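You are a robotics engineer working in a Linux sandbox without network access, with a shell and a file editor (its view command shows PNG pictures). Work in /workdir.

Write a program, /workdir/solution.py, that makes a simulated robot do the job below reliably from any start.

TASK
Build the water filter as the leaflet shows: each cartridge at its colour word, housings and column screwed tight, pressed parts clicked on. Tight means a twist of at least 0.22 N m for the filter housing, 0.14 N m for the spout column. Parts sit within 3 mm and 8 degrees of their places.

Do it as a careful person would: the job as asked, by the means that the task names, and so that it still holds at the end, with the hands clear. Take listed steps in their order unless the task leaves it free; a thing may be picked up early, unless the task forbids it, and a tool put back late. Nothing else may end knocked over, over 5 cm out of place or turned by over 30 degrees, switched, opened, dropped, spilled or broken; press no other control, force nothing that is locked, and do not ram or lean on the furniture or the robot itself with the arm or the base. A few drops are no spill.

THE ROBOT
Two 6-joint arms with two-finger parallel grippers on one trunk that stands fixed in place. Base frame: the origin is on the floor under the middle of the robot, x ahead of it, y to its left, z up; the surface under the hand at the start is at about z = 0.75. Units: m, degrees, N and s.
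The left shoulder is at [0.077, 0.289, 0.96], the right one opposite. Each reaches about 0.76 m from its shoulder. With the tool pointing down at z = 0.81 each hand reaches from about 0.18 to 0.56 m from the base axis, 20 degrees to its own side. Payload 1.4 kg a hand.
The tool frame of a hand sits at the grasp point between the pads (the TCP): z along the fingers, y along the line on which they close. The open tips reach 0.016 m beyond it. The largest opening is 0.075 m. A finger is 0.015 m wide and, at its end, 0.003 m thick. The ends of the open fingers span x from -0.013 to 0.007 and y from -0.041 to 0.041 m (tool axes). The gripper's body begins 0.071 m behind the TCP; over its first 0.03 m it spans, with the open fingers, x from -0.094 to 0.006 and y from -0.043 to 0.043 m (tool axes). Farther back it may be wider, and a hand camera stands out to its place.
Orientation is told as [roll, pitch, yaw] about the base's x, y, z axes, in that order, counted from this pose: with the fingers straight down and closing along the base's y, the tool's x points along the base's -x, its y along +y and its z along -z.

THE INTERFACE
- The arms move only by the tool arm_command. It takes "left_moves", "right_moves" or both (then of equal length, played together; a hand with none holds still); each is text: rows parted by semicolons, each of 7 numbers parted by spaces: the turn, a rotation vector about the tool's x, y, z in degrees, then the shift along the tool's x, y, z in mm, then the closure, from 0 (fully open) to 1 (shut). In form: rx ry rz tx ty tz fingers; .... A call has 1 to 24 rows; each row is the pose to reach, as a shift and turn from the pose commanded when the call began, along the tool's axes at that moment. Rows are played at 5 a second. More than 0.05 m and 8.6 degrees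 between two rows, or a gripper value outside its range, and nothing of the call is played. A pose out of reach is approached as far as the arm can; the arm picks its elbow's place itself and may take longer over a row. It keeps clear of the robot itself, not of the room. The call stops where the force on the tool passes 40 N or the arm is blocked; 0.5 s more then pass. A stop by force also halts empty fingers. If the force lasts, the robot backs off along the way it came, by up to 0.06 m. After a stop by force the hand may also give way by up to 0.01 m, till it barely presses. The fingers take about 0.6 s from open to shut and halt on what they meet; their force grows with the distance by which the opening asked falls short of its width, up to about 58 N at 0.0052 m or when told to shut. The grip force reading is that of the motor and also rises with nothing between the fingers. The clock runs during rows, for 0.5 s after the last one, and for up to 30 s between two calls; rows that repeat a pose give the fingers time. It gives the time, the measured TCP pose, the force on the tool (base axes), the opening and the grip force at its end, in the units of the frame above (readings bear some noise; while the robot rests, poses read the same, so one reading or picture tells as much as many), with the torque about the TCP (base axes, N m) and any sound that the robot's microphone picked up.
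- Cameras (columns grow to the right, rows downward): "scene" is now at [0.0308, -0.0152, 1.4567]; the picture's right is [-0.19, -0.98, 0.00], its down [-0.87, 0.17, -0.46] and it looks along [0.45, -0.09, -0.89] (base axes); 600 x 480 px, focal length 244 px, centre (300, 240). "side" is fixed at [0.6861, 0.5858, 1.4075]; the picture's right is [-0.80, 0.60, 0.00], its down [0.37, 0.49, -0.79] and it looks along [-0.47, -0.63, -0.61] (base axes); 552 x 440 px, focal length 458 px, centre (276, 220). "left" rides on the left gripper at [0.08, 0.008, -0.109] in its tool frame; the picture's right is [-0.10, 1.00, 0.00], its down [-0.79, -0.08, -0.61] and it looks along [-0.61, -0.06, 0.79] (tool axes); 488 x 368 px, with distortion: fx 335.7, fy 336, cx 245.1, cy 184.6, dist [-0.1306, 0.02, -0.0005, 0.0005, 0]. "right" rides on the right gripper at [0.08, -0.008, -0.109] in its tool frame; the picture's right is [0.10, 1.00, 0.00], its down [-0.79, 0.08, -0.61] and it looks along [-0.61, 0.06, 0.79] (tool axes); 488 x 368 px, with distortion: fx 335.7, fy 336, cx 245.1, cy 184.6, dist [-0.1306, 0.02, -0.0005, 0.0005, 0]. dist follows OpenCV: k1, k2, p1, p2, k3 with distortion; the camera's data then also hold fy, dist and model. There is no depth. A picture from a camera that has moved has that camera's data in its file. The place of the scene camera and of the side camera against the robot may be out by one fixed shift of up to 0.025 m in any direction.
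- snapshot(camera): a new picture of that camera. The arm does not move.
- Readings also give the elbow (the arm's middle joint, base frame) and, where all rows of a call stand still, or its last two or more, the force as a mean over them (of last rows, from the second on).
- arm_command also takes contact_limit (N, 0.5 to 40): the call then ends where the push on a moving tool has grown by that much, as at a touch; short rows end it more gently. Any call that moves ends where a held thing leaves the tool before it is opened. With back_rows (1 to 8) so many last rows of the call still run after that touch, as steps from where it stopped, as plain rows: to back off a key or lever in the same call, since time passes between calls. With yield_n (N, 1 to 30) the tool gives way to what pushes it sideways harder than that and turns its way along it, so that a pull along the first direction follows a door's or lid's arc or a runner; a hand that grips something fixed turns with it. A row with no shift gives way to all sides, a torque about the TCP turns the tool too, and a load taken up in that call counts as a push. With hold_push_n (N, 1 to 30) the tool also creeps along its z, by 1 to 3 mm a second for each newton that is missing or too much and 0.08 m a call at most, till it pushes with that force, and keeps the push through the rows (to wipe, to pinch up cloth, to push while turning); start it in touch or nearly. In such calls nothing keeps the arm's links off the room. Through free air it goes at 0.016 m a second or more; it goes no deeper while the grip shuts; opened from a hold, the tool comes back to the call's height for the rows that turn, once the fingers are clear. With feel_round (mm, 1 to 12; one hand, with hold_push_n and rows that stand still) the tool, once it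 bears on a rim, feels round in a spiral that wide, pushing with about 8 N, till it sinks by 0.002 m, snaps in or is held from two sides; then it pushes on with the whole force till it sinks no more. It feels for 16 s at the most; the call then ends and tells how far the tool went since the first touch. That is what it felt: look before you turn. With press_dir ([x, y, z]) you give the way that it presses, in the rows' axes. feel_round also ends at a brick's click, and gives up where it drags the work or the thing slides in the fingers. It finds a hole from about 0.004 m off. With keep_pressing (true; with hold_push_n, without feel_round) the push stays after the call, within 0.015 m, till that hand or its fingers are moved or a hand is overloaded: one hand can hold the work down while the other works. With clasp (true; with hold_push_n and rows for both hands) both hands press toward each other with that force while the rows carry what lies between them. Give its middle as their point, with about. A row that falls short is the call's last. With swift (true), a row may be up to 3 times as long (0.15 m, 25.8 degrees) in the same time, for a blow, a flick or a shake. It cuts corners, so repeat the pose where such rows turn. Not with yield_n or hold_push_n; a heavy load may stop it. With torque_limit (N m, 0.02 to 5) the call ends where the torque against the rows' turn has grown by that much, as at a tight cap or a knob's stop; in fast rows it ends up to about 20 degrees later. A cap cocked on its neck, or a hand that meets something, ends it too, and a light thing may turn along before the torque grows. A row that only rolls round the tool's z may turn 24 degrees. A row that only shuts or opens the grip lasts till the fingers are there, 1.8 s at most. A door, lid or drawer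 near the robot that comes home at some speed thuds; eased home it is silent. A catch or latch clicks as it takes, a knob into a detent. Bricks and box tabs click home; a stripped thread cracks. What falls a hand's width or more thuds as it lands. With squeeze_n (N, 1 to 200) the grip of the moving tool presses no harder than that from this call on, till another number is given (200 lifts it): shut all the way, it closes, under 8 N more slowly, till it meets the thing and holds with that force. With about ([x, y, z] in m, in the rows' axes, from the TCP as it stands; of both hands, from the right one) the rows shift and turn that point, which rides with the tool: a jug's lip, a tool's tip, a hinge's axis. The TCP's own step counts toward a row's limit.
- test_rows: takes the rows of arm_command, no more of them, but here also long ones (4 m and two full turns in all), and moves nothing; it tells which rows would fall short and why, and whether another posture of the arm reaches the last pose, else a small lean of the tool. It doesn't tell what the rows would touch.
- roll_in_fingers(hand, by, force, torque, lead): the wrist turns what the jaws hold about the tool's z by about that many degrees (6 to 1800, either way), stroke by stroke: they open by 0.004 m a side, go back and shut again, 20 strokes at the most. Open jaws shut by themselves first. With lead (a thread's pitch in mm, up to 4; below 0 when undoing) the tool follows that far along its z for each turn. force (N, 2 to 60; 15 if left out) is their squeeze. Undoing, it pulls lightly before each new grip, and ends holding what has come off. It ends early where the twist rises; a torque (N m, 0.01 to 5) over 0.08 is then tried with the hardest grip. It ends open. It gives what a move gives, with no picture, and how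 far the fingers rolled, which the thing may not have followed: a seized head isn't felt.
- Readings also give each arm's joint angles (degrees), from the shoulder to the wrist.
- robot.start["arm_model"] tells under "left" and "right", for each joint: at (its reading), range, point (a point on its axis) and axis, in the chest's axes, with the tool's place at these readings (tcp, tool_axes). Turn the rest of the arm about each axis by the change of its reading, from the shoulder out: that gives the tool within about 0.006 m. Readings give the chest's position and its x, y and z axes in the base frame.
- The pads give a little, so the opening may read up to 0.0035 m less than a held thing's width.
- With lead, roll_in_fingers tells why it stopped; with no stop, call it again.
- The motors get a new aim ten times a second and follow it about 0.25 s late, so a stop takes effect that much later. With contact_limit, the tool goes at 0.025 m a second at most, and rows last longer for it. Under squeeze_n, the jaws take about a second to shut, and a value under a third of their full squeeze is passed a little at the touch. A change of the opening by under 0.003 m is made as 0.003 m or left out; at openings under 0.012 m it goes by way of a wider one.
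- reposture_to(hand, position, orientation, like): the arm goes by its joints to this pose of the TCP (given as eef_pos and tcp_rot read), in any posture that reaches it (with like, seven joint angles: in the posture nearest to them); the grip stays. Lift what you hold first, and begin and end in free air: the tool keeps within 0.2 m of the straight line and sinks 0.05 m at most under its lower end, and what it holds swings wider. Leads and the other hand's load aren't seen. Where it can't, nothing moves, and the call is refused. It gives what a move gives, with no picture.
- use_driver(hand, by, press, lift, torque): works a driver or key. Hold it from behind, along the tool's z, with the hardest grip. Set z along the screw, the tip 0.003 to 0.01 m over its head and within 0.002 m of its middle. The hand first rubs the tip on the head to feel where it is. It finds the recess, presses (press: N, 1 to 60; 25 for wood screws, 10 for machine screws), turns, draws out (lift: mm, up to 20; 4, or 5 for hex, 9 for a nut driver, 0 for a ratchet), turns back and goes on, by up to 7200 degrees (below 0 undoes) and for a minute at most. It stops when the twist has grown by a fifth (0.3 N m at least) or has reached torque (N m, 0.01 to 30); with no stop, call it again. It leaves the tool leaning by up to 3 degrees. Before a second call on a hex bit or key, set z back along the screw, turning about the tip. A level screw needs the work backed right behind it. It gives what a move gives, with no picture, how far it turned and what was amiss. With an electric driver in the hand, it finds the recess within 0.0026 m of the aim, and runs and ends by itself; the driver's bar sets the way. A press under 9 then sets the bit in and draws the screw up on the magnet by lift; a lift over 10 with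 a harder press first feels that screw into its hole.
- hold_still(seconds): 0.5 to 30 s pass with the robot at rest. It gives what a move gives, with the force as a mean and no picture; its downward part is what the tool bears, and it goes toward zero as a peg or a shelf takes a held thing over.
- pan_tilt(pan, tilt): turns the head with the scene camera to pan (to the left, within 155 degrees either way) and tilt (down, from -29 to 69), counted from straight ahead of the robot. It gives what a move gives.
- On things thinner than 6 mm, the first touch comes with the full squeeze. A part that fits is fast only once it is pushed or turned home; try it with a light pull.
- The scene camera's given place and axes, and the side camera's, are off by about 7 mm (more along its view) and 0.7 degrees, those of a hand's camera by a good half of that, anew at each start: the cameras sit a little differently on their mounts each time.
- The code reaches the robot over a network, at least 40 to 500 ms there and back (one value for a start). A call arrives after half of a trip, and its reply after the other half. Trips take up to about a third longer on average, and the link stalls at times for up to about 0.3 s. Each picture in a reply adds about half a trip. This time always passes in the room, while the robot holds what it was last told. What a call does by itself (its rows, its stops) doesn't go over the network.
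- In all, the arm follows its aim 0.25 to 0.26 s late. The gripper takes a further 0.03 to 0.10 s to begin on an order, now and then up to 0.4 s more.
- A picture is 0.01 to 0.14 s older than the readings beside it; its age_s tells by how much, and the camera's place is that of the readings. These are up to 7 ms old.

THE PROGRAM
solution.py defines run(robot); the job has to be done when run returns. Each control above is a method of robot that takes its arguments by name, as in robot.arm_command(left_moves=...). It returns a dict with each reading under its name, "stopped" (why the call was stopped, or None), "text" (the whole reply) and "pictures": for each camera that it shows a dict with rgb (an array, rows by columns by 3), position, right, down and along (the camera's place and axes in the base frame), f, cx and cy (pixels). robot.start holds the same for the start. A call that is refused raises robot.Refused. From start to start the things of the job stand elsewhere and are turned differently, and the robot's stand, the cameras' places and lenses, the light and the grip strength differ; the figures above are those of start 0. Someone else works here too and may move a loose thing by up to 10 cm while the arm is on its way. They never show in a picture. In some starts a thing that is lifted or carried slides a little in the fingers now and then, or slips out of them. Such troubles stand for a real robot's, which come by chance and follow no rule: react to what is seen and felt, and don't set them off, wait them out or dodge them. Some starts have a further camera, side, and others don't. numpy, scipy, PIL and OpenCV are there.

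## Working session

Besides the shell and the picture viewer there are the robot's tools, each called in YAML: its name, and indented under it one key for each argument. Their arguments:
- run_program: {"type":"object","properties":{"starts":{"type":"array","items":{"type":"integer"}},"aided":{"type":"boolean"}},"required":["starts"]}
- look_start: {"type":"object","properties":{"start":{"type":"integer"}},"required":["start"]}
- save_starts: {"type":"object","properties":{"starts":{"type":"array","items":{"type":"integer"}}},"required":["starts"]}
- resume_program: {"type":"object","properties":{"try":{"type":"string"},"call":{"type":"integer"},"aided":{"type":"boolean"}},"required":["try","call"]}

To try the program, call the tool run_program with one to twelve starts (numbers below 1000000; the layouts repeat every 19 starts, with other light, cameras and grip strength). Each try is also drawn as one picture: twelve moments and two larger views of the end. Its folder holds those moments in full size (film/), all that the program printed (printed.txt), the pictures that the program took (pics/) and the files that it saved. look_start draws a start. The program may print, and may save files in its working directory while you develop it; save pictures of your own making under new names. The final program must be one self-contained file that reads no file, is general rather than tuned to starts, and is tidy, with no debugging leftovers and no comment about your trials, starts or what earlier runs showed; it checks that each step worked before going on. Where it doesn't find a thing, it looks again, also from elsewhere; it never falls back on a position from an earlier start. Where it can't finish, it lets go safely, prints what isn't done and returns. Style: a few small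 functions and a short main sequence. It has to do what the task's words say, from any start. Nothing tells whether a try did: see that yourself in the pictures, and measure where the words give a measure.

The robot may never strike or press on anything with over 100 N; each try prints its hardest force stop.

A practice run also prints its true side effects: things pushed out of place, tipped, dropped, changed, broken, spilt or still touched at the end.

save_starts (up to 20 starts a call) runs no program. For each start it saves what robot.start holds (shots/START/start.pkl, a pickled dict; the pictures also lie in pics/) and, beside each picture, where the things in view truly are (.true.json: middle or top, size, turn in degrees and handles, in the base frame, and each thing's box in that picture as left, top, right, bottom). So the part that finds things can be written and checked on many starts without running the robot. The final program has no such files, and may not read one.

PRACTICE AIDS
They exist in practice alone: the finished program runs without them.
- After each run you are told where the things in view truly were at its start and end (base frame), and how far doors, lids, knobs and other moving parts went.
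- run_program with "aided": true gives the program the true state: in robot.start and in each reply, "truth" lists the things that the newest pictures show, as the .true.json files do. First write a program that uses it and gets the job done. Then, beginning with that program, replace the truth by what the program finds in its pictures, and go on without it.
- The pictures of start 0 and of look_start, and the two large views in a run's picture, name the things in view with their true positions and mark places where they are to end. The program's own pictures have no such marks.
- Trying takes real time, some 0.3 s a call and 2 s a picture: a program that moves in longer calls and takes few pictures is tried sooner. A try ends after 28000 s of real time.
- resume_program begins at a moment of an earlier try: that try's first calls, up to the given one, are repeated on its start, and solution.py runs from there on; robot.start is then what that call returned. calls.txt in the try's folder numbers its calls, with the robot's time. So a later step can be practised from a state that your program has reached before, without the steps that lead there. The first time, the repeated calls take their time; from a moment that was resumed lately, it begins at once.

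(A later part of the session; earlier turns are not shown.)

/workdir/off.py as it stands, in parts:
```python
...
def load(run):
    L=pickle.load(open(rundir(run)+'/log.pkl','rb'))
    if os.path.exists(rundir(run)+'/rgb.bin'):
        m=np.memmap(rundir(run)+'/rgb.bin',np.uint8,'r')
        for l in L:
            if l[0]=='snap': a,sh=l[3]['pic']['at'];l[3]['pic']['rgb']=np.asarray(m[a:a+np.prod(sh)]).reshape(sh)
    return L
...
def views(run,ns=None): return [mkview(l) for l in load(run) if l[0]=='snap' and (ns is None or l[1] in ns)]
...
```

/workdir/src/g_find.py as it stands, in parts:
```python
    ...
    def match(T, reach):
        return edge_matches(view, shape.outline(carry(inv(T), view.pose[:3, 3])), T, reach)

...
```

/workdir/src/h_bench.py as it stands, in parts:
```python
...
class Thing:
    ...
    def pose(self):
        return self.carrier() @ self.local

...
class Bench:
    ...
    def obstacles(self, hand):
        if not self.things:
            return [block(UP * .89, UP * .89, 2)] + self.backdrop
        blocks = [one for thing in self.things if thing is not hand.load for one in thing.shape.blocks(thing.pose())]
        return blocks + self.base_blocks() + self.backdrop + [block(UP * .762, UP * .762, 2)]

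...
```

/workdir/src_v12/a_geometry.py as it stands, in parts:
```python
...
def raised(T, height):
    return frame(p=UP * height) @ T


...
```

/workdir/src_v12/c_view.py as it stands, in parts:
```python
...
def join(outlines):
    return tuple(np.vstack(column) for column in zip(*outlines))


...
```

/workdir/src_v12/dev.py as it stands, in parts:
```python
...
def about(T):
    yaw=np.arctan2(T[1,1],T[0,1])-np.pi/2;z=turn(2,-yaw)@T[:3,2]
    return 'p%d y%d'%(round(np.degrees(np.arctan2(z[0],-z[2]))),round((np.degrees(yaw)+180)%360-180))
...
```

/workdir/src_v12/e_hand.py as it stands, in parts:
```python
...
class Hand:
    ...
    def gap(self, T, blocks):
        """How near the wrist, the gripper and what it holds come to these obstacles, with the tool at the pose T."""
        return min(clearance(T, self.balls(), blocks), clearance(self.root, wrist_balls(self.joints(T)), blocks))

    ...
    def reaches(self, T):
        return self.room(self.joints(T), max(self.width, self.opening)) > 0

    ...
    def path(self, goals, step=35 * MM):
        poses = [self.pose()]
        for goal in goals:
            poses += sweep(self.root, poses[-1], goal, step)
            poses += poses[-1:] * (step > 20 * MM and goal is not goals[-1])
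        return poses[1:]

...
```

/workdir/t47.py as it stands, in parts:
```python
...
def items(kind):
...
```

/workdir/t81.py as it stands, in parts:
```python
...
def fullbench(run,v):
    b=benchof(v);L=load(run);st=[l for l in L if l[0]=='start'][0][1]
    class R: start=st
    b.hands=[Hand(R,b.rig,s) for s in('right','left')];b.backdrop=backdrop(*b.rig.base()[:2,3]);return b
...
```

View /workdir/v/a.png

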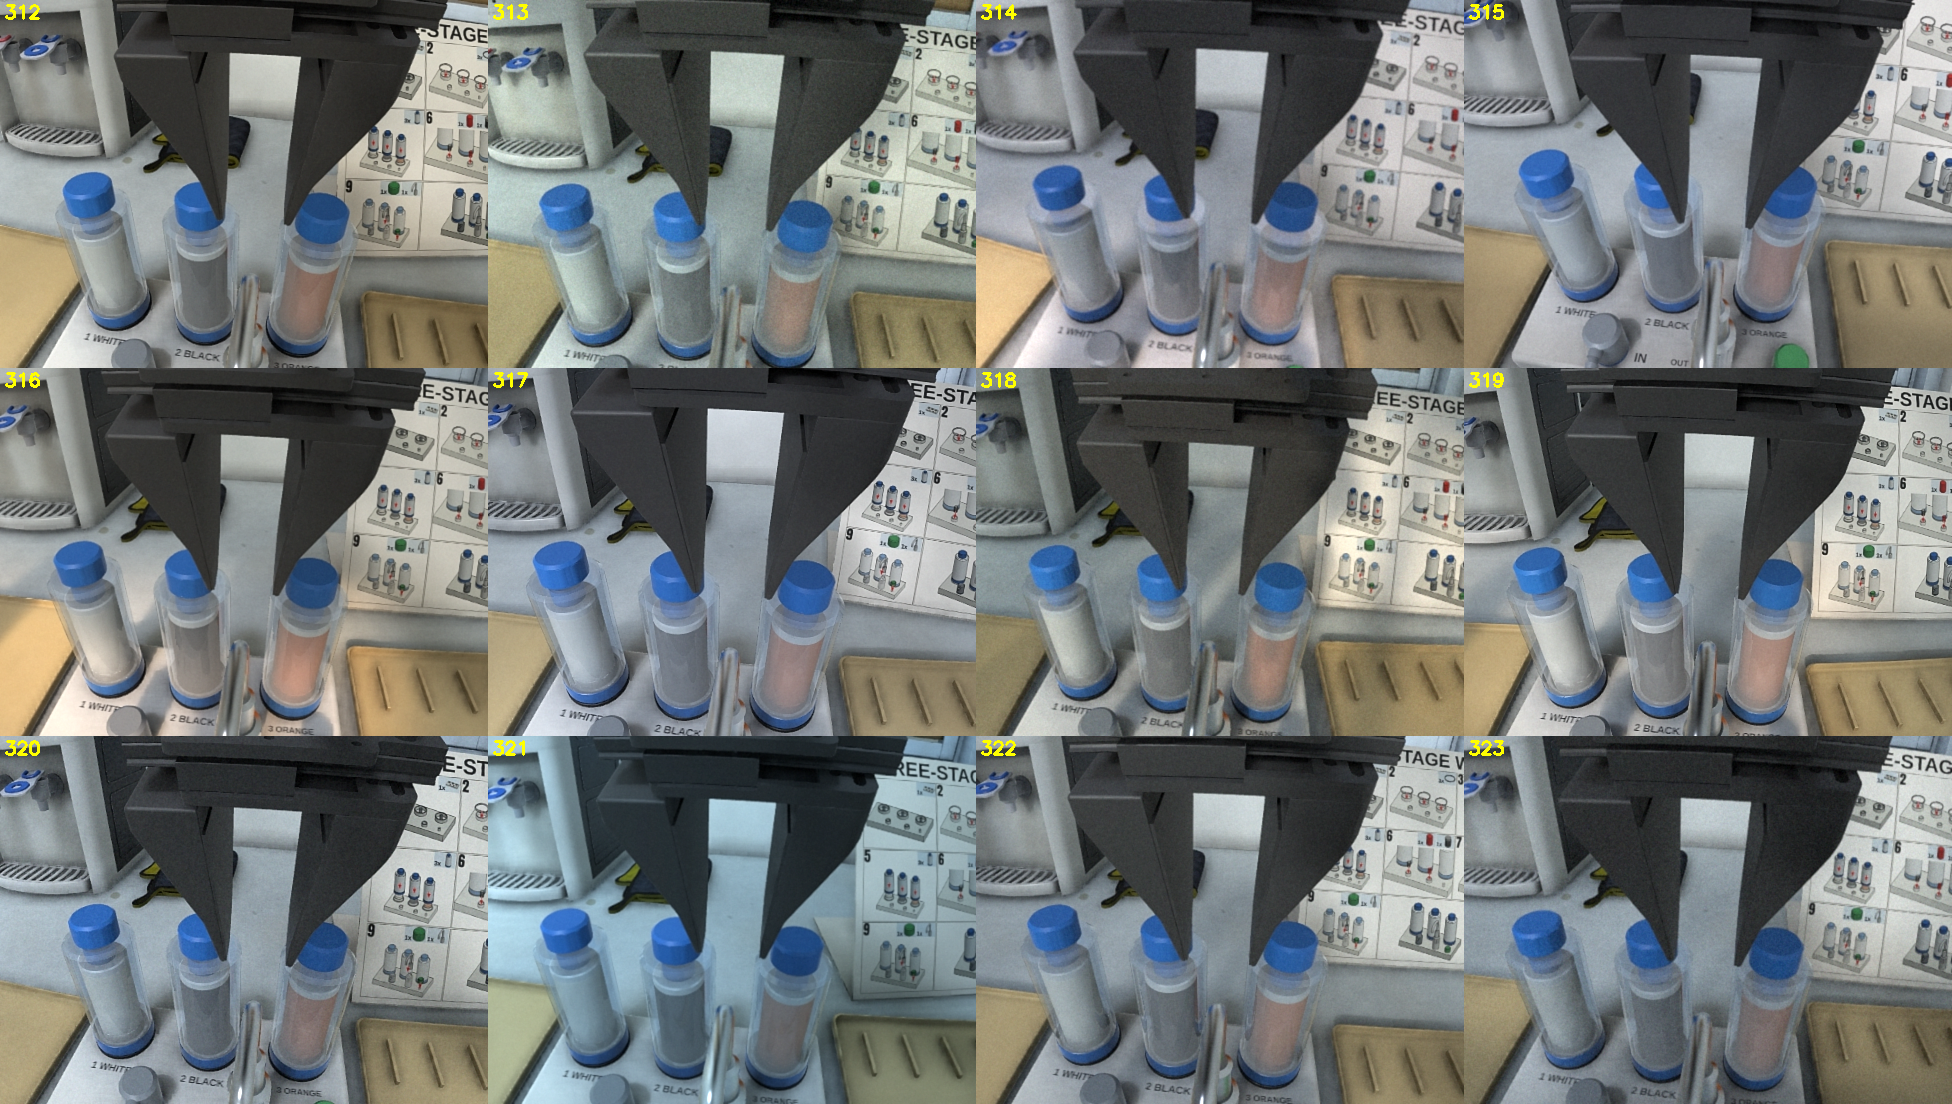

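```bash
cd /workdir && sed -n '/step 9 /,/step 10 /p' runs/039_start315/dev.txt | cut -c1-150; sed -n '/step 7 /,/step 8 /p' runs/039_start317/dev.txt | cut -c1-150
```

```text
MARK 278 t=598 step 9 cap cpu 81
  plan cap [168. 256. 754.] 39.1 left direct p-15 y0 p-15 y-120 level 4
    #280 fit cap  q 0.00 seen 0.00 [0. 0. 0.] [0. 0. 0.] z 753.7
    #283 fit cap  q 0.43 seen 1.00 [-0.  0.  0.] [-1.4  2.9  0.7] z 754.4
  plan cap [167. 259. 754.] 33.9 left direct p-20 y-15 p-20 y45 level 4
    #285 fit cap  q 0.50 seen 0.27 [-0.  0. -0.] [ 0.8 -0.8  0. ] z 753.7
    #289 fit cap  q 0.00 seen 0.00 [ 0.  0. -0.] [0. 0. 0.] z 753.7
   at grasp [-0.4  0.7 -0.1  0.3  1.4 -1.1]
   width 22.0 of 23.6
   lag -1.2
    #293 fit cap held q 0.46 seen 0.58 [-0.  -0.5  0. ] [-0.  -0.4  0.3] z 900.1
    #293 fit cap held q 0.46 seen 0.60 [-0.1 -1.8  0. ] [-0.  -0.4  1. ] z 900.8
    base True [ 0.   0.9 -0. ]
    #293 fit white car  q 0.43 seen 0.46 [-0.3  0.5 -0. ] [-3.3 -2.8 -0.2] z 779.8
     offset [0. 0.]
     peck tries 2 miss [0.5 0.6] depth 2.5
     offset [1.7 0. ]
     peck tries 2 miss [-0.5  0.2] depth 2.9
     offset [3.4 0. ]
     peck tries 1 miss [-0.4  0.8] depth 2.6
     offset [ 0.8 -1.5]
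     peck tries 2 miss [ 0.5 -0.8] depth 2.3
     offset [0.8 1.5]
     peck tries 3 miss [ 1.3 -0.3] depth 2.9
     offset [ 2.5 -1.5]
     peck tries 1 miss [ 0.9 -0. ] depth 3.0
     offset [2.5 1.5]
     peck tries 2 miss [ 0.1 -0.7] depth 2.3
     offset [-0.8 -1.5]
     peck tries 1 miss [0.1 0.2] depth 2.9
     offset [-0.8  1.5]
     peck tries 1 miss [-0.5  0.2] depth 2.8
     offset [ 4.2 -1.5]
     peck tries 1 miss [-0.4 -0.5] depth 2.7
     offset [4.2 1.5]
     peck tries 1 miss [ 0.8 -0.4] depth 2.4
     offset [-1.7  0. ]
     peck tries 1 miss [-0.3  0.7] depth 2.8
     offset [5.1 0. ]
     peck tries 1 miss [-0.2 -0.7] depth 2.9
     offset [ 1.7 -3. ]
     peck tries 2 miss [ 0.4 -0.5] depth 3.0
  MISHAP the cap did not go in
   ROUTE margin -14.4 [array([0.4, 0. , 0.9])]
    #348 fit cap held q 0.39 seen 0.58 [ 0.1 -0.3 -0. ] [-0.1  0.1  0.3] z 897.7
    #348 fit cap held q 0.35 seen 0.61 [-0.2 -2.3 -0. ] [0.2 0.1 1.7] z 899.1
    base True [-0.4 -3.3 -0.6]
    #348 fit white car  q 0.50 seen 0.52 [ 0.2 -0.3 -0. ] [-0.6  1.   0.1] z 780.1
     offset [0. 0.]
     peck tries 1 miss [-0.5  0. ] depth 2.7
     offset [1.7 0. ]
     peck tries 1 miss [0.7 0.1] depth 3.3
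     offset [3.4 0. ]
     peck tries 1 miss [-0.5  0.4] depth 4.9
    pushed [-0.1  0.3 -0.2  0.1  0.8 -3.1]
    base True [ 0.2 -0.9  0.3]
    #362 fit cap  q 0.40 seen 1.00 [ 0.1 -0.4  0. ] [-0.1 -0.6  1.2] z 881.2
MARK 362 t=754 step 10 housing cpu 90
MARK 211 t=435 step 7 cap cpu 71
  plan cap [402. 115. 754.] 0.0 right direct p20 y45 p20 y15 level 4
    #214 fit cap  q 0.66 seen 1.00 [ 0.1 -0.   0. ] [-1.5 -2.5  1. ] z 754.7
    #217 fit cap  q 0.70 seen 1.00 [ 0.  -0.1 -0. ] [ 0.2  0.  -0.5] z 754.2
   at grasp [ 0.1  0.3 -0.1  0.2  0.  -1.1]
   width 22.1 of 23.6
   lag 2.9
    #221 fit cap held q 0.77 seen 0.57 [ 0.  -0.5 -0. ] [ 1.1  0.4 -0. ] z 898.6
    #221 fit cap held q 0.77 seen 0.57 [-0.1 -0.7 -0. ] [ 1.2  0.4 -0.1] z 898.6
    base True [-0.2  0.8  0.8]
    #221 fit orange ca  q 0.46 seen 0.59 [-0.1 -0.2  0. ] [ 1.1 -0.4 -0.5] z 779.5
     offset [0. 0.]
     peck tries 3 miss [0.7 0.3] depth 2.5
     offset [1.7 0. ]
     peck tries 1 miss [-0.  -0.2] depth 0.9
     offset [ 0.8 -1.5]
     peck tries 1 miss [-0.2 -0.3] depth 1.0
     offset [-1.7  0. ]
     peck tries 3 miss [-0.8  0.3] depth 1.9
     offset [0.8 1.5]
     peck tries 1 miss [0.8 0.3] depth 0.7
     offset [-0.8 -1.5]
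     peck tries 2 miss [0.8 0.5] depth 1.1
     offset [-0.8  1.5]
     peck tries 2 miss [0.2 0.5] depth 1.9
     offset [ 2.5 -1.5]
     peck tries 1 miss [0.6 0. ] depth 1.4
     offset [2.5 1.5]
     peck tries 1 miss [-0.1 -0.1] depth 1.6
     offset [3.4 0. ]
     peck tries 1 miss [ 0.8 -0.4] depth 1.0
     offset [-2.5 -1.5]
     peck tries 1 miss [0.6 0.3] depth 2.6
     offset [-2.5  1.5]
     peck tries 2 miss [-0.6  0.2] depth 1.1
     offset [-3.4  0. ]
     peck tries 1 miss [-0.6 -0.7] depth -0.3
     offset [ 0. -3.]
     peck tries 3 miss [ 0.5 -0.7] depth 1.1
  MISHAP the cap did not go in
    #277 fit cap held q 0.75 seen 0.57 [ 0.1 -0.2  0. ] [ 0.3  0.  -0.1] z 902.0
    #277 fit cap held q 0.75 seen 0.57 [ 0.1 -0.4  0. ] [ 0.5  0.  -0.2] z 901.8
    base False [-0. -0. -0.]
    #277 fit orange ca  q 0.43 seen 0.72 [ 0.  -0.3  0. ] [ 1.3  0.1 -0.2] z 779.8
     offset [0. 0.]
     peck tries 2 miss [-0.2  0.1] depth 2.2
     offset [1.7 0. ]
     peck tries 1 miss [ 0.9 -0.3] depth 0.7
     offset [ 0.8 -1.5]
     peck tries 1 miss [ 0.7 -0.2] depth 2.3
     offset [0.8 1.5]
     peck tries 1 miss [-0.   0.4] depth 1.1
     offset [-1.7  0. ]
     peck tries 1 miss [-0.2 -0.6] depth 2.6
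     offset [3.4 0. ]
     peck tries 1 miss [-0.2  0.1] depth 1.2
     offset [-0.8 -1.5]
     peck tries 1 miss [-0.3 -0.6] depth 8.4
    pushed [-0.1 -0.3  0.1  0.3  0.6 -0.1]
    base False [-0. -0. -0.]
    #304 fit cap  q 0.76 seen 1.00 [0.1 0.5 0. ] [ 1.3 -0.9 -0.7] z 879.3
MARK 304 t=588 step 8 cap cpu 75
```

```bash
cd /workdir && sed -n '/step 2 /,/step 3 /p' runs/039_start321/dev.txt | cut -c1-150; sed -n '/step 15 /,/step 16 /p' runs/039_start323/dev.txt | cut -c1-150;  sed -n '/step 1 /,/step 2 /p' runs/039_start313/dev.txt | cut -c1-150
```

```text
MARK 103 t=249 step 2 seal cpu 53
  plan seal [ 552. -124.  759.] 3.9 right direct p27 y-45 p27 y30 level 0
    #106 fit seal  q 0.71 seen 0.99 [-0.1  0.5  0. ] [ 6.2 -4.3 -8. ] z 750.7
  plan seal [ 559. -129.  751.] 2.1 right direct p10 y90 p10 y30 level 0
   ROUTE margin -38.2 [array([ 0.5, -0.1,  0.8])]
    #109 fit seal  q 0.78 seen 0.96 [-0.5  0.1  0. ] [ 2.1 -2.1 -0.8] z 749.9
   at grasp [ 0.5 -0.3  0.  -1.  -1.2 -3.7]
   width 4.2 of 4.3
   lag 1.2
    #115 fit seal held q 0.72 seen 0.79 [-0.4  2.8 -0.1] [ 0.6  1.2 -0.3] z 819.2
    #115 fit seal held q 0.72 seen 0.79 [-0.5  2.9 -0.4] [ 0.6  1.2 -0.3] z 819.2
    base True [-0.1  0.3 -0.1]
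    release [ 0.2  0.4  0.  -2.2  3.3 -0.9]
    truth (23, [0.776, 0.81])
    base True [-0.1  1.2  1.3]
    seal flat 0.70 hang 0.97 270
    pinch left p20 y-90
    width 10.1 [-0.1  0.3 -0.   0.1 -0.5 -0.4] (25, [0.776, 0.814])
    width 8.0 [ 0.1  0.4 -0.3 -0.8 -0.8 -6.4] (13, [0.78, 0.798])
    base True [-0.1 -1.1 -0.9]
    seal flat 0.37 hang 0.86 285
    pinch left p20 y-76
    width 8.8 [-0.7  0.1 -0.1 -0.7  1.2 -1.7] (0, [0.78, 0.785])
    width 0.0 [ -1.    0.3  -0.1 -10.    3.2 -24.6] (0, [0.78, 0.785])
    base True [-0.  -0.7 -0.4]
    seal flat 0.78 hang 0.56 165
MARK 135 t=338 step 3 seal cpu 59
MARK 517 t=1203 step 15 elbow cpu 131
  plan elbow [ 231. -356.  754.] 24.5 right RELAY p0 y10 p0 y145 level 14
    #520 fit elbow  q 0.51 seen 1.00 [ 0.  -0.1 -0.3] [-3.   0.6  0.8] z 754.5
    #523 fit elbow  q 0.56 seen 0.96 [ 0.1 -0.  -0.1] [ 0.6 -0.  -1.2] z 753.3
   at grasp [ 0.1  0.1 -0.   0.1 -1.1  0.2]
   width 27.7 of 29.0
   lag 0.2
    #528 fit elbow held q 0.62 seen 0.73 [ 0.7  0.1 -0.1] [ 0.5 -0.6  0.6] z 771.8
    #528 fit elbow held q 0.63 seen 0.73 [ 1.   0.3 -0.2] [ 0.5 -0.3  0.5] z 771.8
   put down [-0.  -0.  -0.2  1.  -0.6  0.9]
  plan elbow [298. 108. 753.] 16.4 left direct p10 y-30 p10 y-165 level 22
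    #536 fit elbow  q 0.61 seen 1.00 [ 0.1  0.  -0.3] [ 0.8 -0.7 -0.7] z 753.0
    #539 fit elbow  q 0.69 seen 1.00 [0.1 0.1 0.2] [ 0.3 -0.1 -0.5] z 752.6
   at grasp [ 0.1  0.2 -0.1  0.7 -0.4 -0.3]
   width 27.4 of 29.0
   lag -0.4
    #544 fit elbow held q 0.57 seen 0.73 [-0.1  0.9  0.2] [-0.8 -0.3 -0.4] z 811.8
    #544 fit elbow held q 0.57 seen 0.73 [-0.3  1.4  0.5] [-0.8 -0.3 -0.7] z 811.5
    base False [0. 0. 0.]
    base True [-0.  -0.6  0.6]
    #548 fit elbow held q 0.58 seen 0.70 [  0.1  -0.  -11.9] [-0.5 -0.3 -0.4] z 811.0
    #548 fit elbow held q 0.59 seen 0.70 [ -0.1  -0.1 -11.2] [-0.4 -0.3 -0.2] z 811.2
    base False [0. 0. 0.]
  MISHAP the elbow could not be brought to its place
  MISHAP the elbow could not be brought to its place
    #557 fit elbow held q 0.70 seen 0.72 [ 0.1  0.2 12.2] [-0.6  0.   0.4] z 772.5
    #557 fit elbow held q 0.70 seen 0.72 [ 0.2  0.2 12.2] [-0.5  0.1  0.3] z 772.4
   put down [ 0.   0.2  0.1 -1.5  0.3 -1.1]
  plan elbow [297. 198. 754.] 29.5 left RELAY p10 y-45 p10 y0 level 14
    #563 fit elbow  q 0.69 seen 1.00 [-0.   0.  -0.3] [-1.4 -0.6  0.6] z 754.3
    #566 fit elbow  q 0.71 seen 1.00 [-0.   0.1 -0.3] [ 0.4 -0.7 -1.4] z 752.8
   at grasp [ 0.2  0.5 -0.4  1.8 -0.7 -1.5]
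   width 28.1 of 29.0
   lag -1.6
    #570 fit elbow held q 0.70 seen 0.71 [-0.   0.7  0.3] [ 0.6 -0.1  0. ] z 770.8
    #570 fit elbow held q 0.70 seen 0.69 [-0.2  1.2  0.4] [ 0.7 -0.1 -0.2] z 770.6
   put down [ 0.1 -0.1  0.  -0.4 -0.9 -0.6]
  plan elbow [299. 106. 753.] 23.0 right direct p0 y-15 p0 y165 level 22
    #578 fit elbow  q 0.65 seen 1.00 [ 0.1 -0.   0.3] [-1.1  0.5 -0.5] z 753.2
    #581 fit elbow  q 0.62 seen 1.00 [ 0.   0.1 -0.2] [ 0.1 -0.3  0.1] z 753.3
   at grasp [ 0.2  0.3 -0.3  2.  -1.   1.8]
   width 27.7 of 29.0
   lag 7.0
    #586 fit elbow held q 0.67 seen 0.67 [0.5 0.3 0. ] [-0.8 -0.1 -0.5] z 813.5
    #586 fit elbow held q 0.67 seen 0.68 [0.6 0.5 0. ] [-0.7 -0.1 -0.5] z 813.6
    base True [-0.1  1.2 -0.4]
     offset [0. 0.]
     peck tries 3 miss [ 0.3 -0.4] depth 7.4
    pushed [ 0.  -0.2  0.3  1.3 -0.5 -0.7]
    push 8 [0, 0] -1.1  [-0.8, -0.3, 9.4] [0.03, 0.03, -0.01]
    push 12 [0, 0] -1.6  [0.0, 0.5, 13.1] [0.01, 0.09, 0.01]
   #595 1500s   {'heard': 'snap'}
    push 16 [0, 0] -2.7 snap [-0.5, -0.1, 18.1] [-0.18, 0.24, -0.07]
    eased [-0.1 -0.1  0.   0.2 -0.8 -1.4]
    base True [ 0.   0.1 -0.6]
    #600 fit elbow  q 0.64 seen 1.00 [-0.4 -0.6  0. ] [-0.9  1.  -1.6] z 778.4
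MARK 600 t=1507 step 16 column cpu 451
MARK 78 t=156 step 1 seal cpu 52
  plan seal [ 510. -184.  759.] 0.8 right direct p20 y75 p20 y15 level 0
    #81 fit seal  q 0.60 seen 0.92 [ 5.   4.8 -0. ] [-1.2 -0.3  1.1] z 759.8
   at grasp [ 0.1  0.   0.1 -0.2 -0.  -1.6]
   width 4.4 of 4.3
   lag 1.4
    #87 fit seal held q 0.67 seen 0.71 [-0.8  0.4  0.4] [-1.1 -1.6  1.6] z 811.5
    #87 fit seal held q 0.64 seen 0.72 [-0.   0.5  0.5] [-1.7 -2.3  2.4] z 812.3
    base True [0.1 0.6 0.2]
    release [-0.3 -0.2  0.2  0.8 -0.6  5.7]
    truth (16, [0.777, 0.803])
    base True [0.  0.5 0.1]
    seal flat 0.20 hang 0.94 135
    pinch left p34 y-45
    width 10.9 [ 0.1 -0.2 -0.1 -2.1 -0.7 -1.2] (16, [0.777, 0.803])
    width 2.0 [ -0.    0.9  -0.   -6.9  -1.5 -11.3] (16, [0.777, 0.803])
    base True [ 0.  -1.5  0.9]
    seal flat 0.34 hang 0.94 135
    pinch left p34 y-45
    width 5.1 [ 0.9 -0.2  0.3 -2.5 -3.6 -2.2] (16, [0.777, 0.803])
    width 2.0 [ 0.7  0.4 -0.1 -5.1 -1.6 -9.8] (16, [0.777, 0.803])
    base True [-0.  -0.9  0.5]
    seal flat 0.36 hang 0.94 135
    pinch left p34 y-45
    width 4.1 [ 0.5  0.1  0.2 -0.5 -2.1 -3.6] (15, [0.777, 0.802])
   #111 270s  stopped in row 8 (left hand): the held thing left the tool; the commanded pose is now the  
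    width 0.0 [ -0.1  -0.9   0.2 -17.8   0.2 -23.7] (15, [0.777, 0.802])
    base True [ 0.1 -0.6  0. ]
    seal flat 0.35 hang 0.93 135
    pinch left p34 y-45
    width 10.9 [ 0.4 -0.  -0.2  1.4 -0.8  0.7] (15, [0.778, 0.802])
    width 2.0 [  0.6   0.5  -0.5  -4.8  -1.2 -11.2] (0, [0.78, 0.785])
  MISHAP the seal did not lie down round its collar
    base False [-0.  0.  0.]
    seal flat -0.12 hang 0.00 345
    base True [-0.2  2.8 -1.7]
    seal flat 0.81 hang 0.53 315
MARK 128 t=306 step 2 seal cpu 57
```

```bash
cd /workdir && cat t81.py | head -30; grep -h "ROUTE" runs/03[379]_*/dev.txt | cut -c1-100
```

```text
import off
from off import *
def fullbench(run,v):
    b=benchof(v);L=load(run);st=[l for l in L if l[0]=='start'][0][1]
    class R: start=st
    b.hands=[Hand(R,b.rig,s) for s in('right','left')];b.backdrop=backdrop(*b.rig.base()[:2,3]);return b
if __name__=='__main__':
  for ns,later in ([146,148,150,152,154],[156,158,160,162]),([172,174,176,178,180],[172,180]):
    V=views('037_start256',ns);b=fullbench('037_start256',V[0])
    ph=Thing('seal',flat(.5,-.2,.8));b.phantoms=[ph]
    b.detect(V,'seal',(.55,-.15),(4,4));th=b.things[-1];T0=th.pose()
    print('tilt %.0f dir %.0f'%(np.degrees(np.arccos(T0[2,2])),np.degrees(np.arctan2(T0[1,2],T0[0,2]))))
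    seat=flat(*SOCKETS[0]+UP*14*MM,-np.pi/2)
    total,(_,hand,grip,poses),direct=plan_transfer(b,th,seat_site(b,th,seat))
    G=poses[0]@grip.frame;print(total,hand.side,direct,about(G),about(poses[1]@grip.frame),G[:3,3]*1000,G[:3,1],G[:3,2])
    for v in views('037_start256',later):
        th.put(T0);v.hand.load=None;b.rig=v.rig
        print(v.n,locate(b,v,th,grid(15,2*MM)));T=th.pose()
        print('   ',T[:3,3]*1000,'tilt %.0f dir %.0f'%(np.degrees(np.arccos(T[2,2])),np.degrees(np.arctan2(T[1,2],T[0,2]))))
   ROUTE margin -52.0 [array([ 0.5, -0.1,  0.9]), array([ 0.5, -0.1,  0.9]), array([ 0.5, -0.1,  0.8
   ROUTE margin -7.1 [array([ 0.2, -0.3,  0.9]), array([0.3, 0.2, 0.9]), array([0.3, 0.2, 0.8])]
   ROUTE margin -14.4 [array([0.4, 0. , 0.9])]
   ROUTE margin -38.2 [array([ 0.5, -0.1,  0.8])]
```

```bash
cd /workdir && cat > t91.py <<'E'
import off
off.say=off.fitted=lambda *a:None
from t81 import *
run='039_start321';v=views(run,[106])[0];v2=views(run,[109])[0];b=fullbench(run,v2);h=b.hands[0];h.q=v.q.copy();h.width=h.opening=v.width
goal=v2.tool;start=h.pose();blocks=b.obstacles(h)
print(about(start),start[:3,3],about(goal),goal[:3,3],np.degrees(v.q),np.degrees(v2.q))
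for goals in ([goal],[raised(start,.08),raised(goal,.08),goal]):
  P=[start]+h.path(goals)
  print([(round(h.gap(T,blocks)*1000),int(h.reaches(T))) for T in P])
  print([round(h.gap(T,b.backdrop)*1000) for T in P])
L=load(run)
for l in L:
    if l[0]=='call' and 105<l[1]<110: print(l[1],{k:v for k,v in l[4].items() if k.startswith('right_') or k=='stopped'})
E
python3 t91.py; python3 off.py 039_start321 106,109 2 1
```

```text
[106, 109]Traceback (most recent call last):
  File "/workdir/t91.py", line 4, in <module>
    run='039_start321';v=views(run,[106])[0];v2=views(run,[109])[0];b=fullbench(run,v2);h=b.hands[0];h.q=v.q.copy();h.width=h.opening=v.width
                                                                                                                                      ^^^^^^^
AttributeError: 'View' object has no attribute 'width'
```

View /workdir/v/a.png

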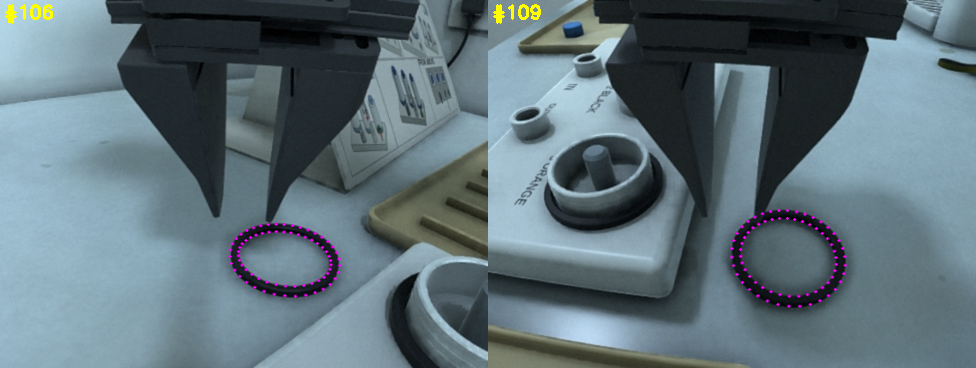

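```bash
cd /workdir && sed -i 's/h.opening=v.width/h.opening=v.hand.width/' t91.py && python3 t91.py
```

```text
p27 y-45 [ 0.565 -0.104  0.794] p10 y90 [ 0.532 -0.129  0.79 ] [ 25.006  64.572 -43.334  56.424 -24.073  65.791] [ 21.718  60.599 -35.373  58.899  10.24  -69.845]
[(16, 1), (15, 1), (15, 1), (15, 1), (14, 1), (14, 1), (14, 1), (13, 1), (13, 1), (13, 0), (13, 0), (12, 0), (12, 0), (12, 0), (12, 0), (12, 0), (12, 0), (12, 0), (12, 1), (12, 1), (12, 1), (12, 1), (12, 1), (12, 1), (12, 1), (12, 1), (11, 1), (11, 1), (11, 1), (11, 1)]
[26, 26, 26, 25, 25, 25, 24, 24, 24, 24, 23, 23, 23, 23, 24, 24, 25, 26, 26, 27, 28, 28, 29, 29, 30, 30, 31, 31, 32, 32]
[(16, 1), (39, 1), (53, 1), (53, 0), (53, 0), (52, 0), (50, 0), (48, 0), (47, 0), (46, 0), (45, 0), (45, 0), (45, 0), (45, 0), (45, 0), (45, 0), (45, 0), (45, 0), (45, 0), (45, 0), (45, 0), (46, 0), (46, 0), (46, 0), (46, 0), (46, 0), (46, 0), (46, 0), (48, 0), (50, 1), (53, 1), (54, 1), (56, 1), (58, 1), (58, 1), (44, 1), (22, 1), (11, 1)]
[26, 42, 53, 53, 53, 52, 50, 48, 47, 46, 45, 45, 45, 45, 45, 45, 45, 45, 45, 45, 45, 46, 46, 46, 46, 46, 46, 46, 48, 50, 53, 54, 56, 58, 58, 57, 41, 32]
107 {'stopped': None, 'right_eef_pos': [0.54, -0.1209, 0.7969], 'right_tcp_rot': [-1.9, -9.0, 75.2], 'right_ft_force': [5.8, 2.2, 0.4], 'right_ft_torque': [-0.03, 0.03, -0.02], 'right_width': 0.0206, 'right_gripper_force': 0.1, 'right_joint angles': [22.4, 64.7, 0.0, 46.2, 62.1, 84.0, -52.2], 'right_elbow': [0.299, -0.201, 1.0729]}
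108 {'stopped': None, 'right_eef_pos': [0.5353, -0.1243, 0.7942], 'right_tcp_rot': [-1.9, -11.6, 92.2], 'right_ft_force': [3.2, 1.9, -0.3], 'right_ft_torque': [-0.07, 0.05, -0.01], 'right_width': 0.0206, 'right_gripper_force': 0.1, 'right_joint angles': [21.5, 60.7, 0.0, 54.4, 59.2, 79.7, -70.0], 'right_elbow': [0.2929, -0.208, 1.089]}
```

```bash
cd /workdir && python3 - <<'E'
import re,glob
for f in sorted(glob.glob('runs/039_*/dev.txt')):
    k=None;seq=[];out=[]
    for l in open(f):
        if l.startswith('MARK'): k=l.split()[5]
        m=re.match(r'\s+static (\S+) (\S+) (\S+)',l)
        if m: seq.append((float(m[1]),float(m[2]),float(m[3])))
        m=re.match(r'\s+stroke True .*turned (\d+) (\w+)',l)
        if m:
            out.append('%s%s:%s %s'%(k[0],m[1],m[2][0],' '.join('%d'%round(100*t) for a,b,t in seq[-9:])));seq=[]
    print(f[14:17],' | '.join(out))
E
```

```text
312 h1100:T 15 33 41 52 | h1247:T 18 24 38 50 | h1159:T 14 23 29 41 64 | c1084:T 18 21 17 15 28 19 33 33 52
313 h1104:T 10 19 29 39 52 | h1111:T 17 19 33 46 56 | h1106:T 12 17 29 35 47 64 | c1085:T 19 19 25 20 19 23 22 32 45
314 h1093:T 11 21 28 40 56 | h1096:T 10 24 37 46 57 | h1090:T 26 40 55 | c1081:T 22 18 14 20 22 24 40 54
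315 h1094:T 15 27 40 47 58 | h1090:T 33 37 47 60 | h1091:T 13 28 36 44 54 | c1084:T 16 8 18 22 19 16 18 26 52
316 h1092:T 15 30 37 48 70 | h1101:T 17 29 39 65 | h1108:T 19 32 45 53 | c1079:T 20 20 19 20 23 19 22 46
317 h1108:T 11 21 31 41 63 | h1101:T 20 37 48 67 | h1153:T 10 13 15 28 39 50 | c1078:T 22 25 24 27 28 29 47
318 h1097:T 9 16 25 39 52 | h1196:T 19 26 38 50 | h1121:T 12 15 28 34 47 63 | c1085:T 13 15 19 20 24 24 25 37 49
319 h1092:T 17 25 35 48 55 | h1095:T 18 34 49 65 | h1093:T 16 23 41 49 60 | c1083:T 7 19 25 25 25 16 23 45
320 h1088:T 11 26 39 55 | h1101:T 13 23 30 48 56 | h1115:T 16 19 37 43 46 41 47 52 | c1082:T 19 20 25 23 24 25 54
321 h1090:T 16 37 53 | h1093:T 13 26 36 49 65 | h1128:T 23 32 37 64 | c1083:T 13 12 21 17 27 25 48
322 h1097:T 18 24 31 46 61 | h1106:T 6 10 19 25 36 49 65 | h1105:T 19 34 40 44 41 57 | c1087:T 24 17 21 18 16 20 25 39 45
323 h1090:T 31 44 54 | h1101:T 18 29 42 55 | h1092:T 20 28 47 51 | c1090:T 9 18 13 16 21 20 19 19 42
```

```bash
cd /workdir && for f in x1.py x2.py x3.py x4.py; do echo "== $f"; cat $f | cut -c1-200; done; grep -l TIGHT *.py src_v*/*.py | head; grep -h "stroke False" runs/039_start31[2-6]/dev.txt | cut -c1-130 | sed -n 1,45p
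```

```text
== x1.py
_lf=leaflet
def leaflet(rig):
    L=_lf(rig);return [L[k-1] for k in ([4,5,6,7,8,9] if rig.x[48]<.37 else [16,18])]
== x2.py
def run(robot):
    class R: pass
    spy=Spy(robot)
    start=dict(robot.start);start['pictures']={s:robot.snapshot(camera=s)['pictures'][s] for s in('left','right')}
    spy.start=start
    print({k:v for k,v in robot.start.items() if k.startswith('right')})
    try: robot.snapshot(camera='side')
    except Exception as e: print(e)
    b=Bench(spy);r,l=b.hands
    p=r.pose()[:3,3];print(p)
    for dx,dy,z,pi,yaw in ((-.03,.2,.97,15,-70),(-.03,.15,.95,15,-75)):
        T=tool((p[0]+dx,p[1]+dy,z),pi,yaw);print(l.reaches(T))
        l.go(raised(T,.03),T);robot.snapshot(camera='left')
    def down(mm):
        R_=r.pose()[:3,:3];v=R_.T@np.array([0,0,-mm])
        row='0 0 0 %.2f %.2f %.2f 1'%tuple(v)
        o=robot.arm_command(right_moves=';'.join([row]*4))
        print(mm,o['right_eef_pos'],o['right_tcp_rot'],o['right_ft_force'],o['right_ft_torque'],o['right_width'],o.get('heard'),o['stopped'])
    for k in range(4):
        down(4);robot.snapshot(camera='left')
== x3.py
_approach=approach
def approach(bench,hand,seat):
    T=_approach(bench,hand,seat)
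    if hand.load.shape.keyed and int(abs(SPY[0].start['left_eef_pos'][0]*1e4+SPY[0].start['right_eef_pos'][1]*1e4))%3==0:
        a=VAR(hand,'inject',[11,-11]);T=swivelled(T,rad(a));hand.go(hand.holding(raised(T,hand.height_over(T))),step=.01)
    return T
== x4.py
ONLY=[4,10,13,14,16]
_pick=pick_up;DONE=set();RNG=[]
def pick_up(bench,hand,thing,grip):
    p0=thing.pose()[:3,3];_pick(bench,hand,thing,grip)
    if thing.kind in DONE: return
    if not RNG: RNG.append(np.random.default_rng(int(abs(p0[0])*1e5)))
    rng=RNG[0];DONE.add(thing.kind);sh=thing.shape
    blocks=[o for t in bench.things if t is not thing for o in t.shape.blocks(t.pose())]+bench.base_blocks()+bench.backdrop
    for _ in range(3000):
        p=p0+(bench.rig.base()[:3,3]-p0)*rng.random()*sh.tall+np.r_[rng.normal(0,.05,2),0];p[2]=TRAY;a=rng.random()*6.28
        lie=flat(*p,a)@frame(turn(1,np.pi/2),(0,0,sh.radius));T=flat(p[0],p[1],TRAY+sh.radius*.7+.012,a)@frame(turn(1,rad(28 if sh.tall else 42)))@flat(0,0,0,rng.random()*6.28)
        G=hand.holding(T)
        if p[0]>.24 and clearance(lie,np.pad(sh.corners,((0,0),(0,1))),blocks)>.015 and hand.reaches(G) and hand.reaches(raised(G,.06)) and clearance(G,gripper_balls(.07),blocks+[block(UP*TRAY,UP*TRAY
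    else: return say('NO DROP')
    bench.move(hand,raised(G,.03));hand.go(G,step=.01);say('DROP',thing.kind,p*1000,round(np.degrees(a)))
    hand.jaws(OPEN,3);bench.lose(thing);hand.go(hand.nearest(raised(G,.06)))
    raise Mishap('dropped on purpose')
def screw_home(bench,thing,seat): thing.mounted=True
solution.py
src_v10/dev.py
src_v11/dev.py
src_v12/dev.py
src_v2/dev.py
src_v2/j_skills.py
src_v3/dev.py
src_v3/j_skills.py
src_v4/dev.py
src_v5/dev.py
    stroke False 0..120 turned 165 False [-0.07, 0.1, -0.04] [ 3.   2.1 -3.6] 
    stroke False 0..120 turned 284 False [-0.09, 0.04, -0.05] [ 1.9  1.  -1.1] 
    stroke False 0..120 turned 404 False [-0.04, -0.01, 0.05] [ 2.8  1.4 -1. ] 
    stroke False 0..119 turned 523 False [-0.1, 0.2, 0.01] [ 2.9  2.4 -1. ] 
    stroke False 0..120 turned 643 False [0.11, 0.03, -0.03] [ 2.3  1.4 -1.1] 
    stroke False 0..120 turned 763 False [0.15, -0.08, 0.07] [ 3.1  2.4 -2. ] 
    stroke False 0..119 turned 883 False [0.06, -0.02, 0.04] [ 2.2  0.5 -1.8] 
    stroke False 0..120 turned 1002 False [-0.04, 0.03, 0.02] [ 2.5  1.  -0.5] 
    stroke False 0..93 turned 1095 True [0.15, -0.09, -0.04] [1.  0.9 0.7] 
    stroke False 0..120 turned 165 False [-0.08, 0.1, 0.0] [ 1.1 -0.4 -4.5] 
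    stroke False 0..120 turned 285 False [-0.21, 0.13, 0.05] [-0.4 -2.5 -3.4] 
    stroke False 0..120 turned 404 False [0.06, -0.06, 0.08] [ 1.3 -0.1  0.5] 
    stroke False 0..120 turned 524 False [-0.03, -0.07, 0.02] [ 0.1 -2.5 -2. ] 
    stroke False 0..120 turned 644 False [-0.13, 0.11, 0.0] [ 1.8  0.1 -3.8] 
    stroke False 0..120 turned 764 False [-0.02, -0.08, 0.07] [ 0.9 -1.2 -4. ] 
    stroke False 0..120 turned 884 False [0.09, -0.03, -0.01] [ 1.8  1.3 -2.4] 
    stroke False 0..119 turned 1003 False [0.13, -0.06, 0.04] [2.3 1.9 1.1] 
    stroke False 0..120 turned 1123 False [0.16, -0.06, 0.04] [ 1.8  0.  -0.2] 
    stroke False 0..119 turned 1242 True [0.0, 0.1, -0.16] [ 0.2  1.2 -2.2] 
    stroke False 0..119 turned 164 False [-0.05, 0.17, 0.01] [ 1.7 -0.3  2. ] 
    stroke False 0..119 turned 284 False [0.0, -0.08, 0.0] [1.7 1.8 1. ] 
    stroke False 0..120 turned 404 False [-0.1, -0.16, -0.01] [ 2.   1.4 -0.3] 
    stroke False 0..120 turned 524 False [-0.04, -0.1, 0.01] [2.8 1.5 0.9] 
    stroke False 0..119 turned 643 False [-0.04, -0.25, 0.06] [ 2.5  3.4 -1.5] 
    stroke False 0..120 turned 763 False [-0.06, -0.11, 0.08] [ 3.9  3.  -0.7] 
    stroke False 0..120 turned 883 False [0.05, 0.05, 0.03] [ 3.3  2.  -0.2] 
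    stroke False 0..119 turned 1002 False [-0.04, 0.05, 0.04] [2.3 2.9 0.4] 
    stroke False 0..119 turned 1121 False [0.0, 0.08, -0.03] [ 2.4  1.9 -0.9] 
    stroke False 0..31 turned 1152 True [0.21, -0.03, 0.03] [ 1.7  1.9 -1.4] 
    stroke False 0..130 turned 175 False [0.02, 0.08, 0.05] [ 1.4  1.7 -0.8] snap
    stroke False 0..130 turned 305 False [0.05, -0.04, 0.02] [ 1.9  3.2 -0. ] snap
    stroke False 0..130 turned 435 False [0.06, 0.03, -0.01] [ 0.9  1.1 -0.4] snap
    stroke False 0..130 turned 565 False [0.01, 0.07, 0.03] [ 1.7  2.2 -0.9] snap
    stroke False 0..130 turned 694 False [0.14, 0.03, 0.04] [ 1.7  2.4 -1.6] snap
    stroke False 0..130 turned 824 False [0.02, -0.01, 0.0] [1.7 2.5 0.3] snap
    stroke False 0..130 turned 954 False [0.01, 0.0, 0.03] [ 1.1  1.9 -0. ] snap
    stroke False 0..111 turned 1065 True [0.13, -0.09, -0.09] [ 1.7  1.4 -0.2] snap
    stroke False 0..119 turned 164 False [-0.14, 0.11, 0.03] [ 0.4  0.8 -1.2] 
    stroke False 0..120 turned 284 False [-0.01, -0.04, 0.02] [ 0.5 -0.1 -2.5] 
    stroke False 0..119 turned 403 False [-0.15, 0.09, 0.02] [0.8 1.1 0.5] 
    stroke False 0..120 turned 523 False [0.1, 0.04, 0.03] [1.1 2.  0.9] 
    stroke False 0..120 turned 642 False [-0.17, 0.12, 0.05] [0.6 0.4 1.8] 
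    stroke False 0..119 turned 762 False [-0.12, 0.11, 0.04] [0.4 0.6 0.6] 
    stroke False 0..119 turned 881 False [-0.11, 0.03, -0.05] [0.7 1.  0.1] 
    stroke False 0..120 turned 1001 False [0.1, -0.01, 0.07] [ 2.   2.8 -4.1] 
```

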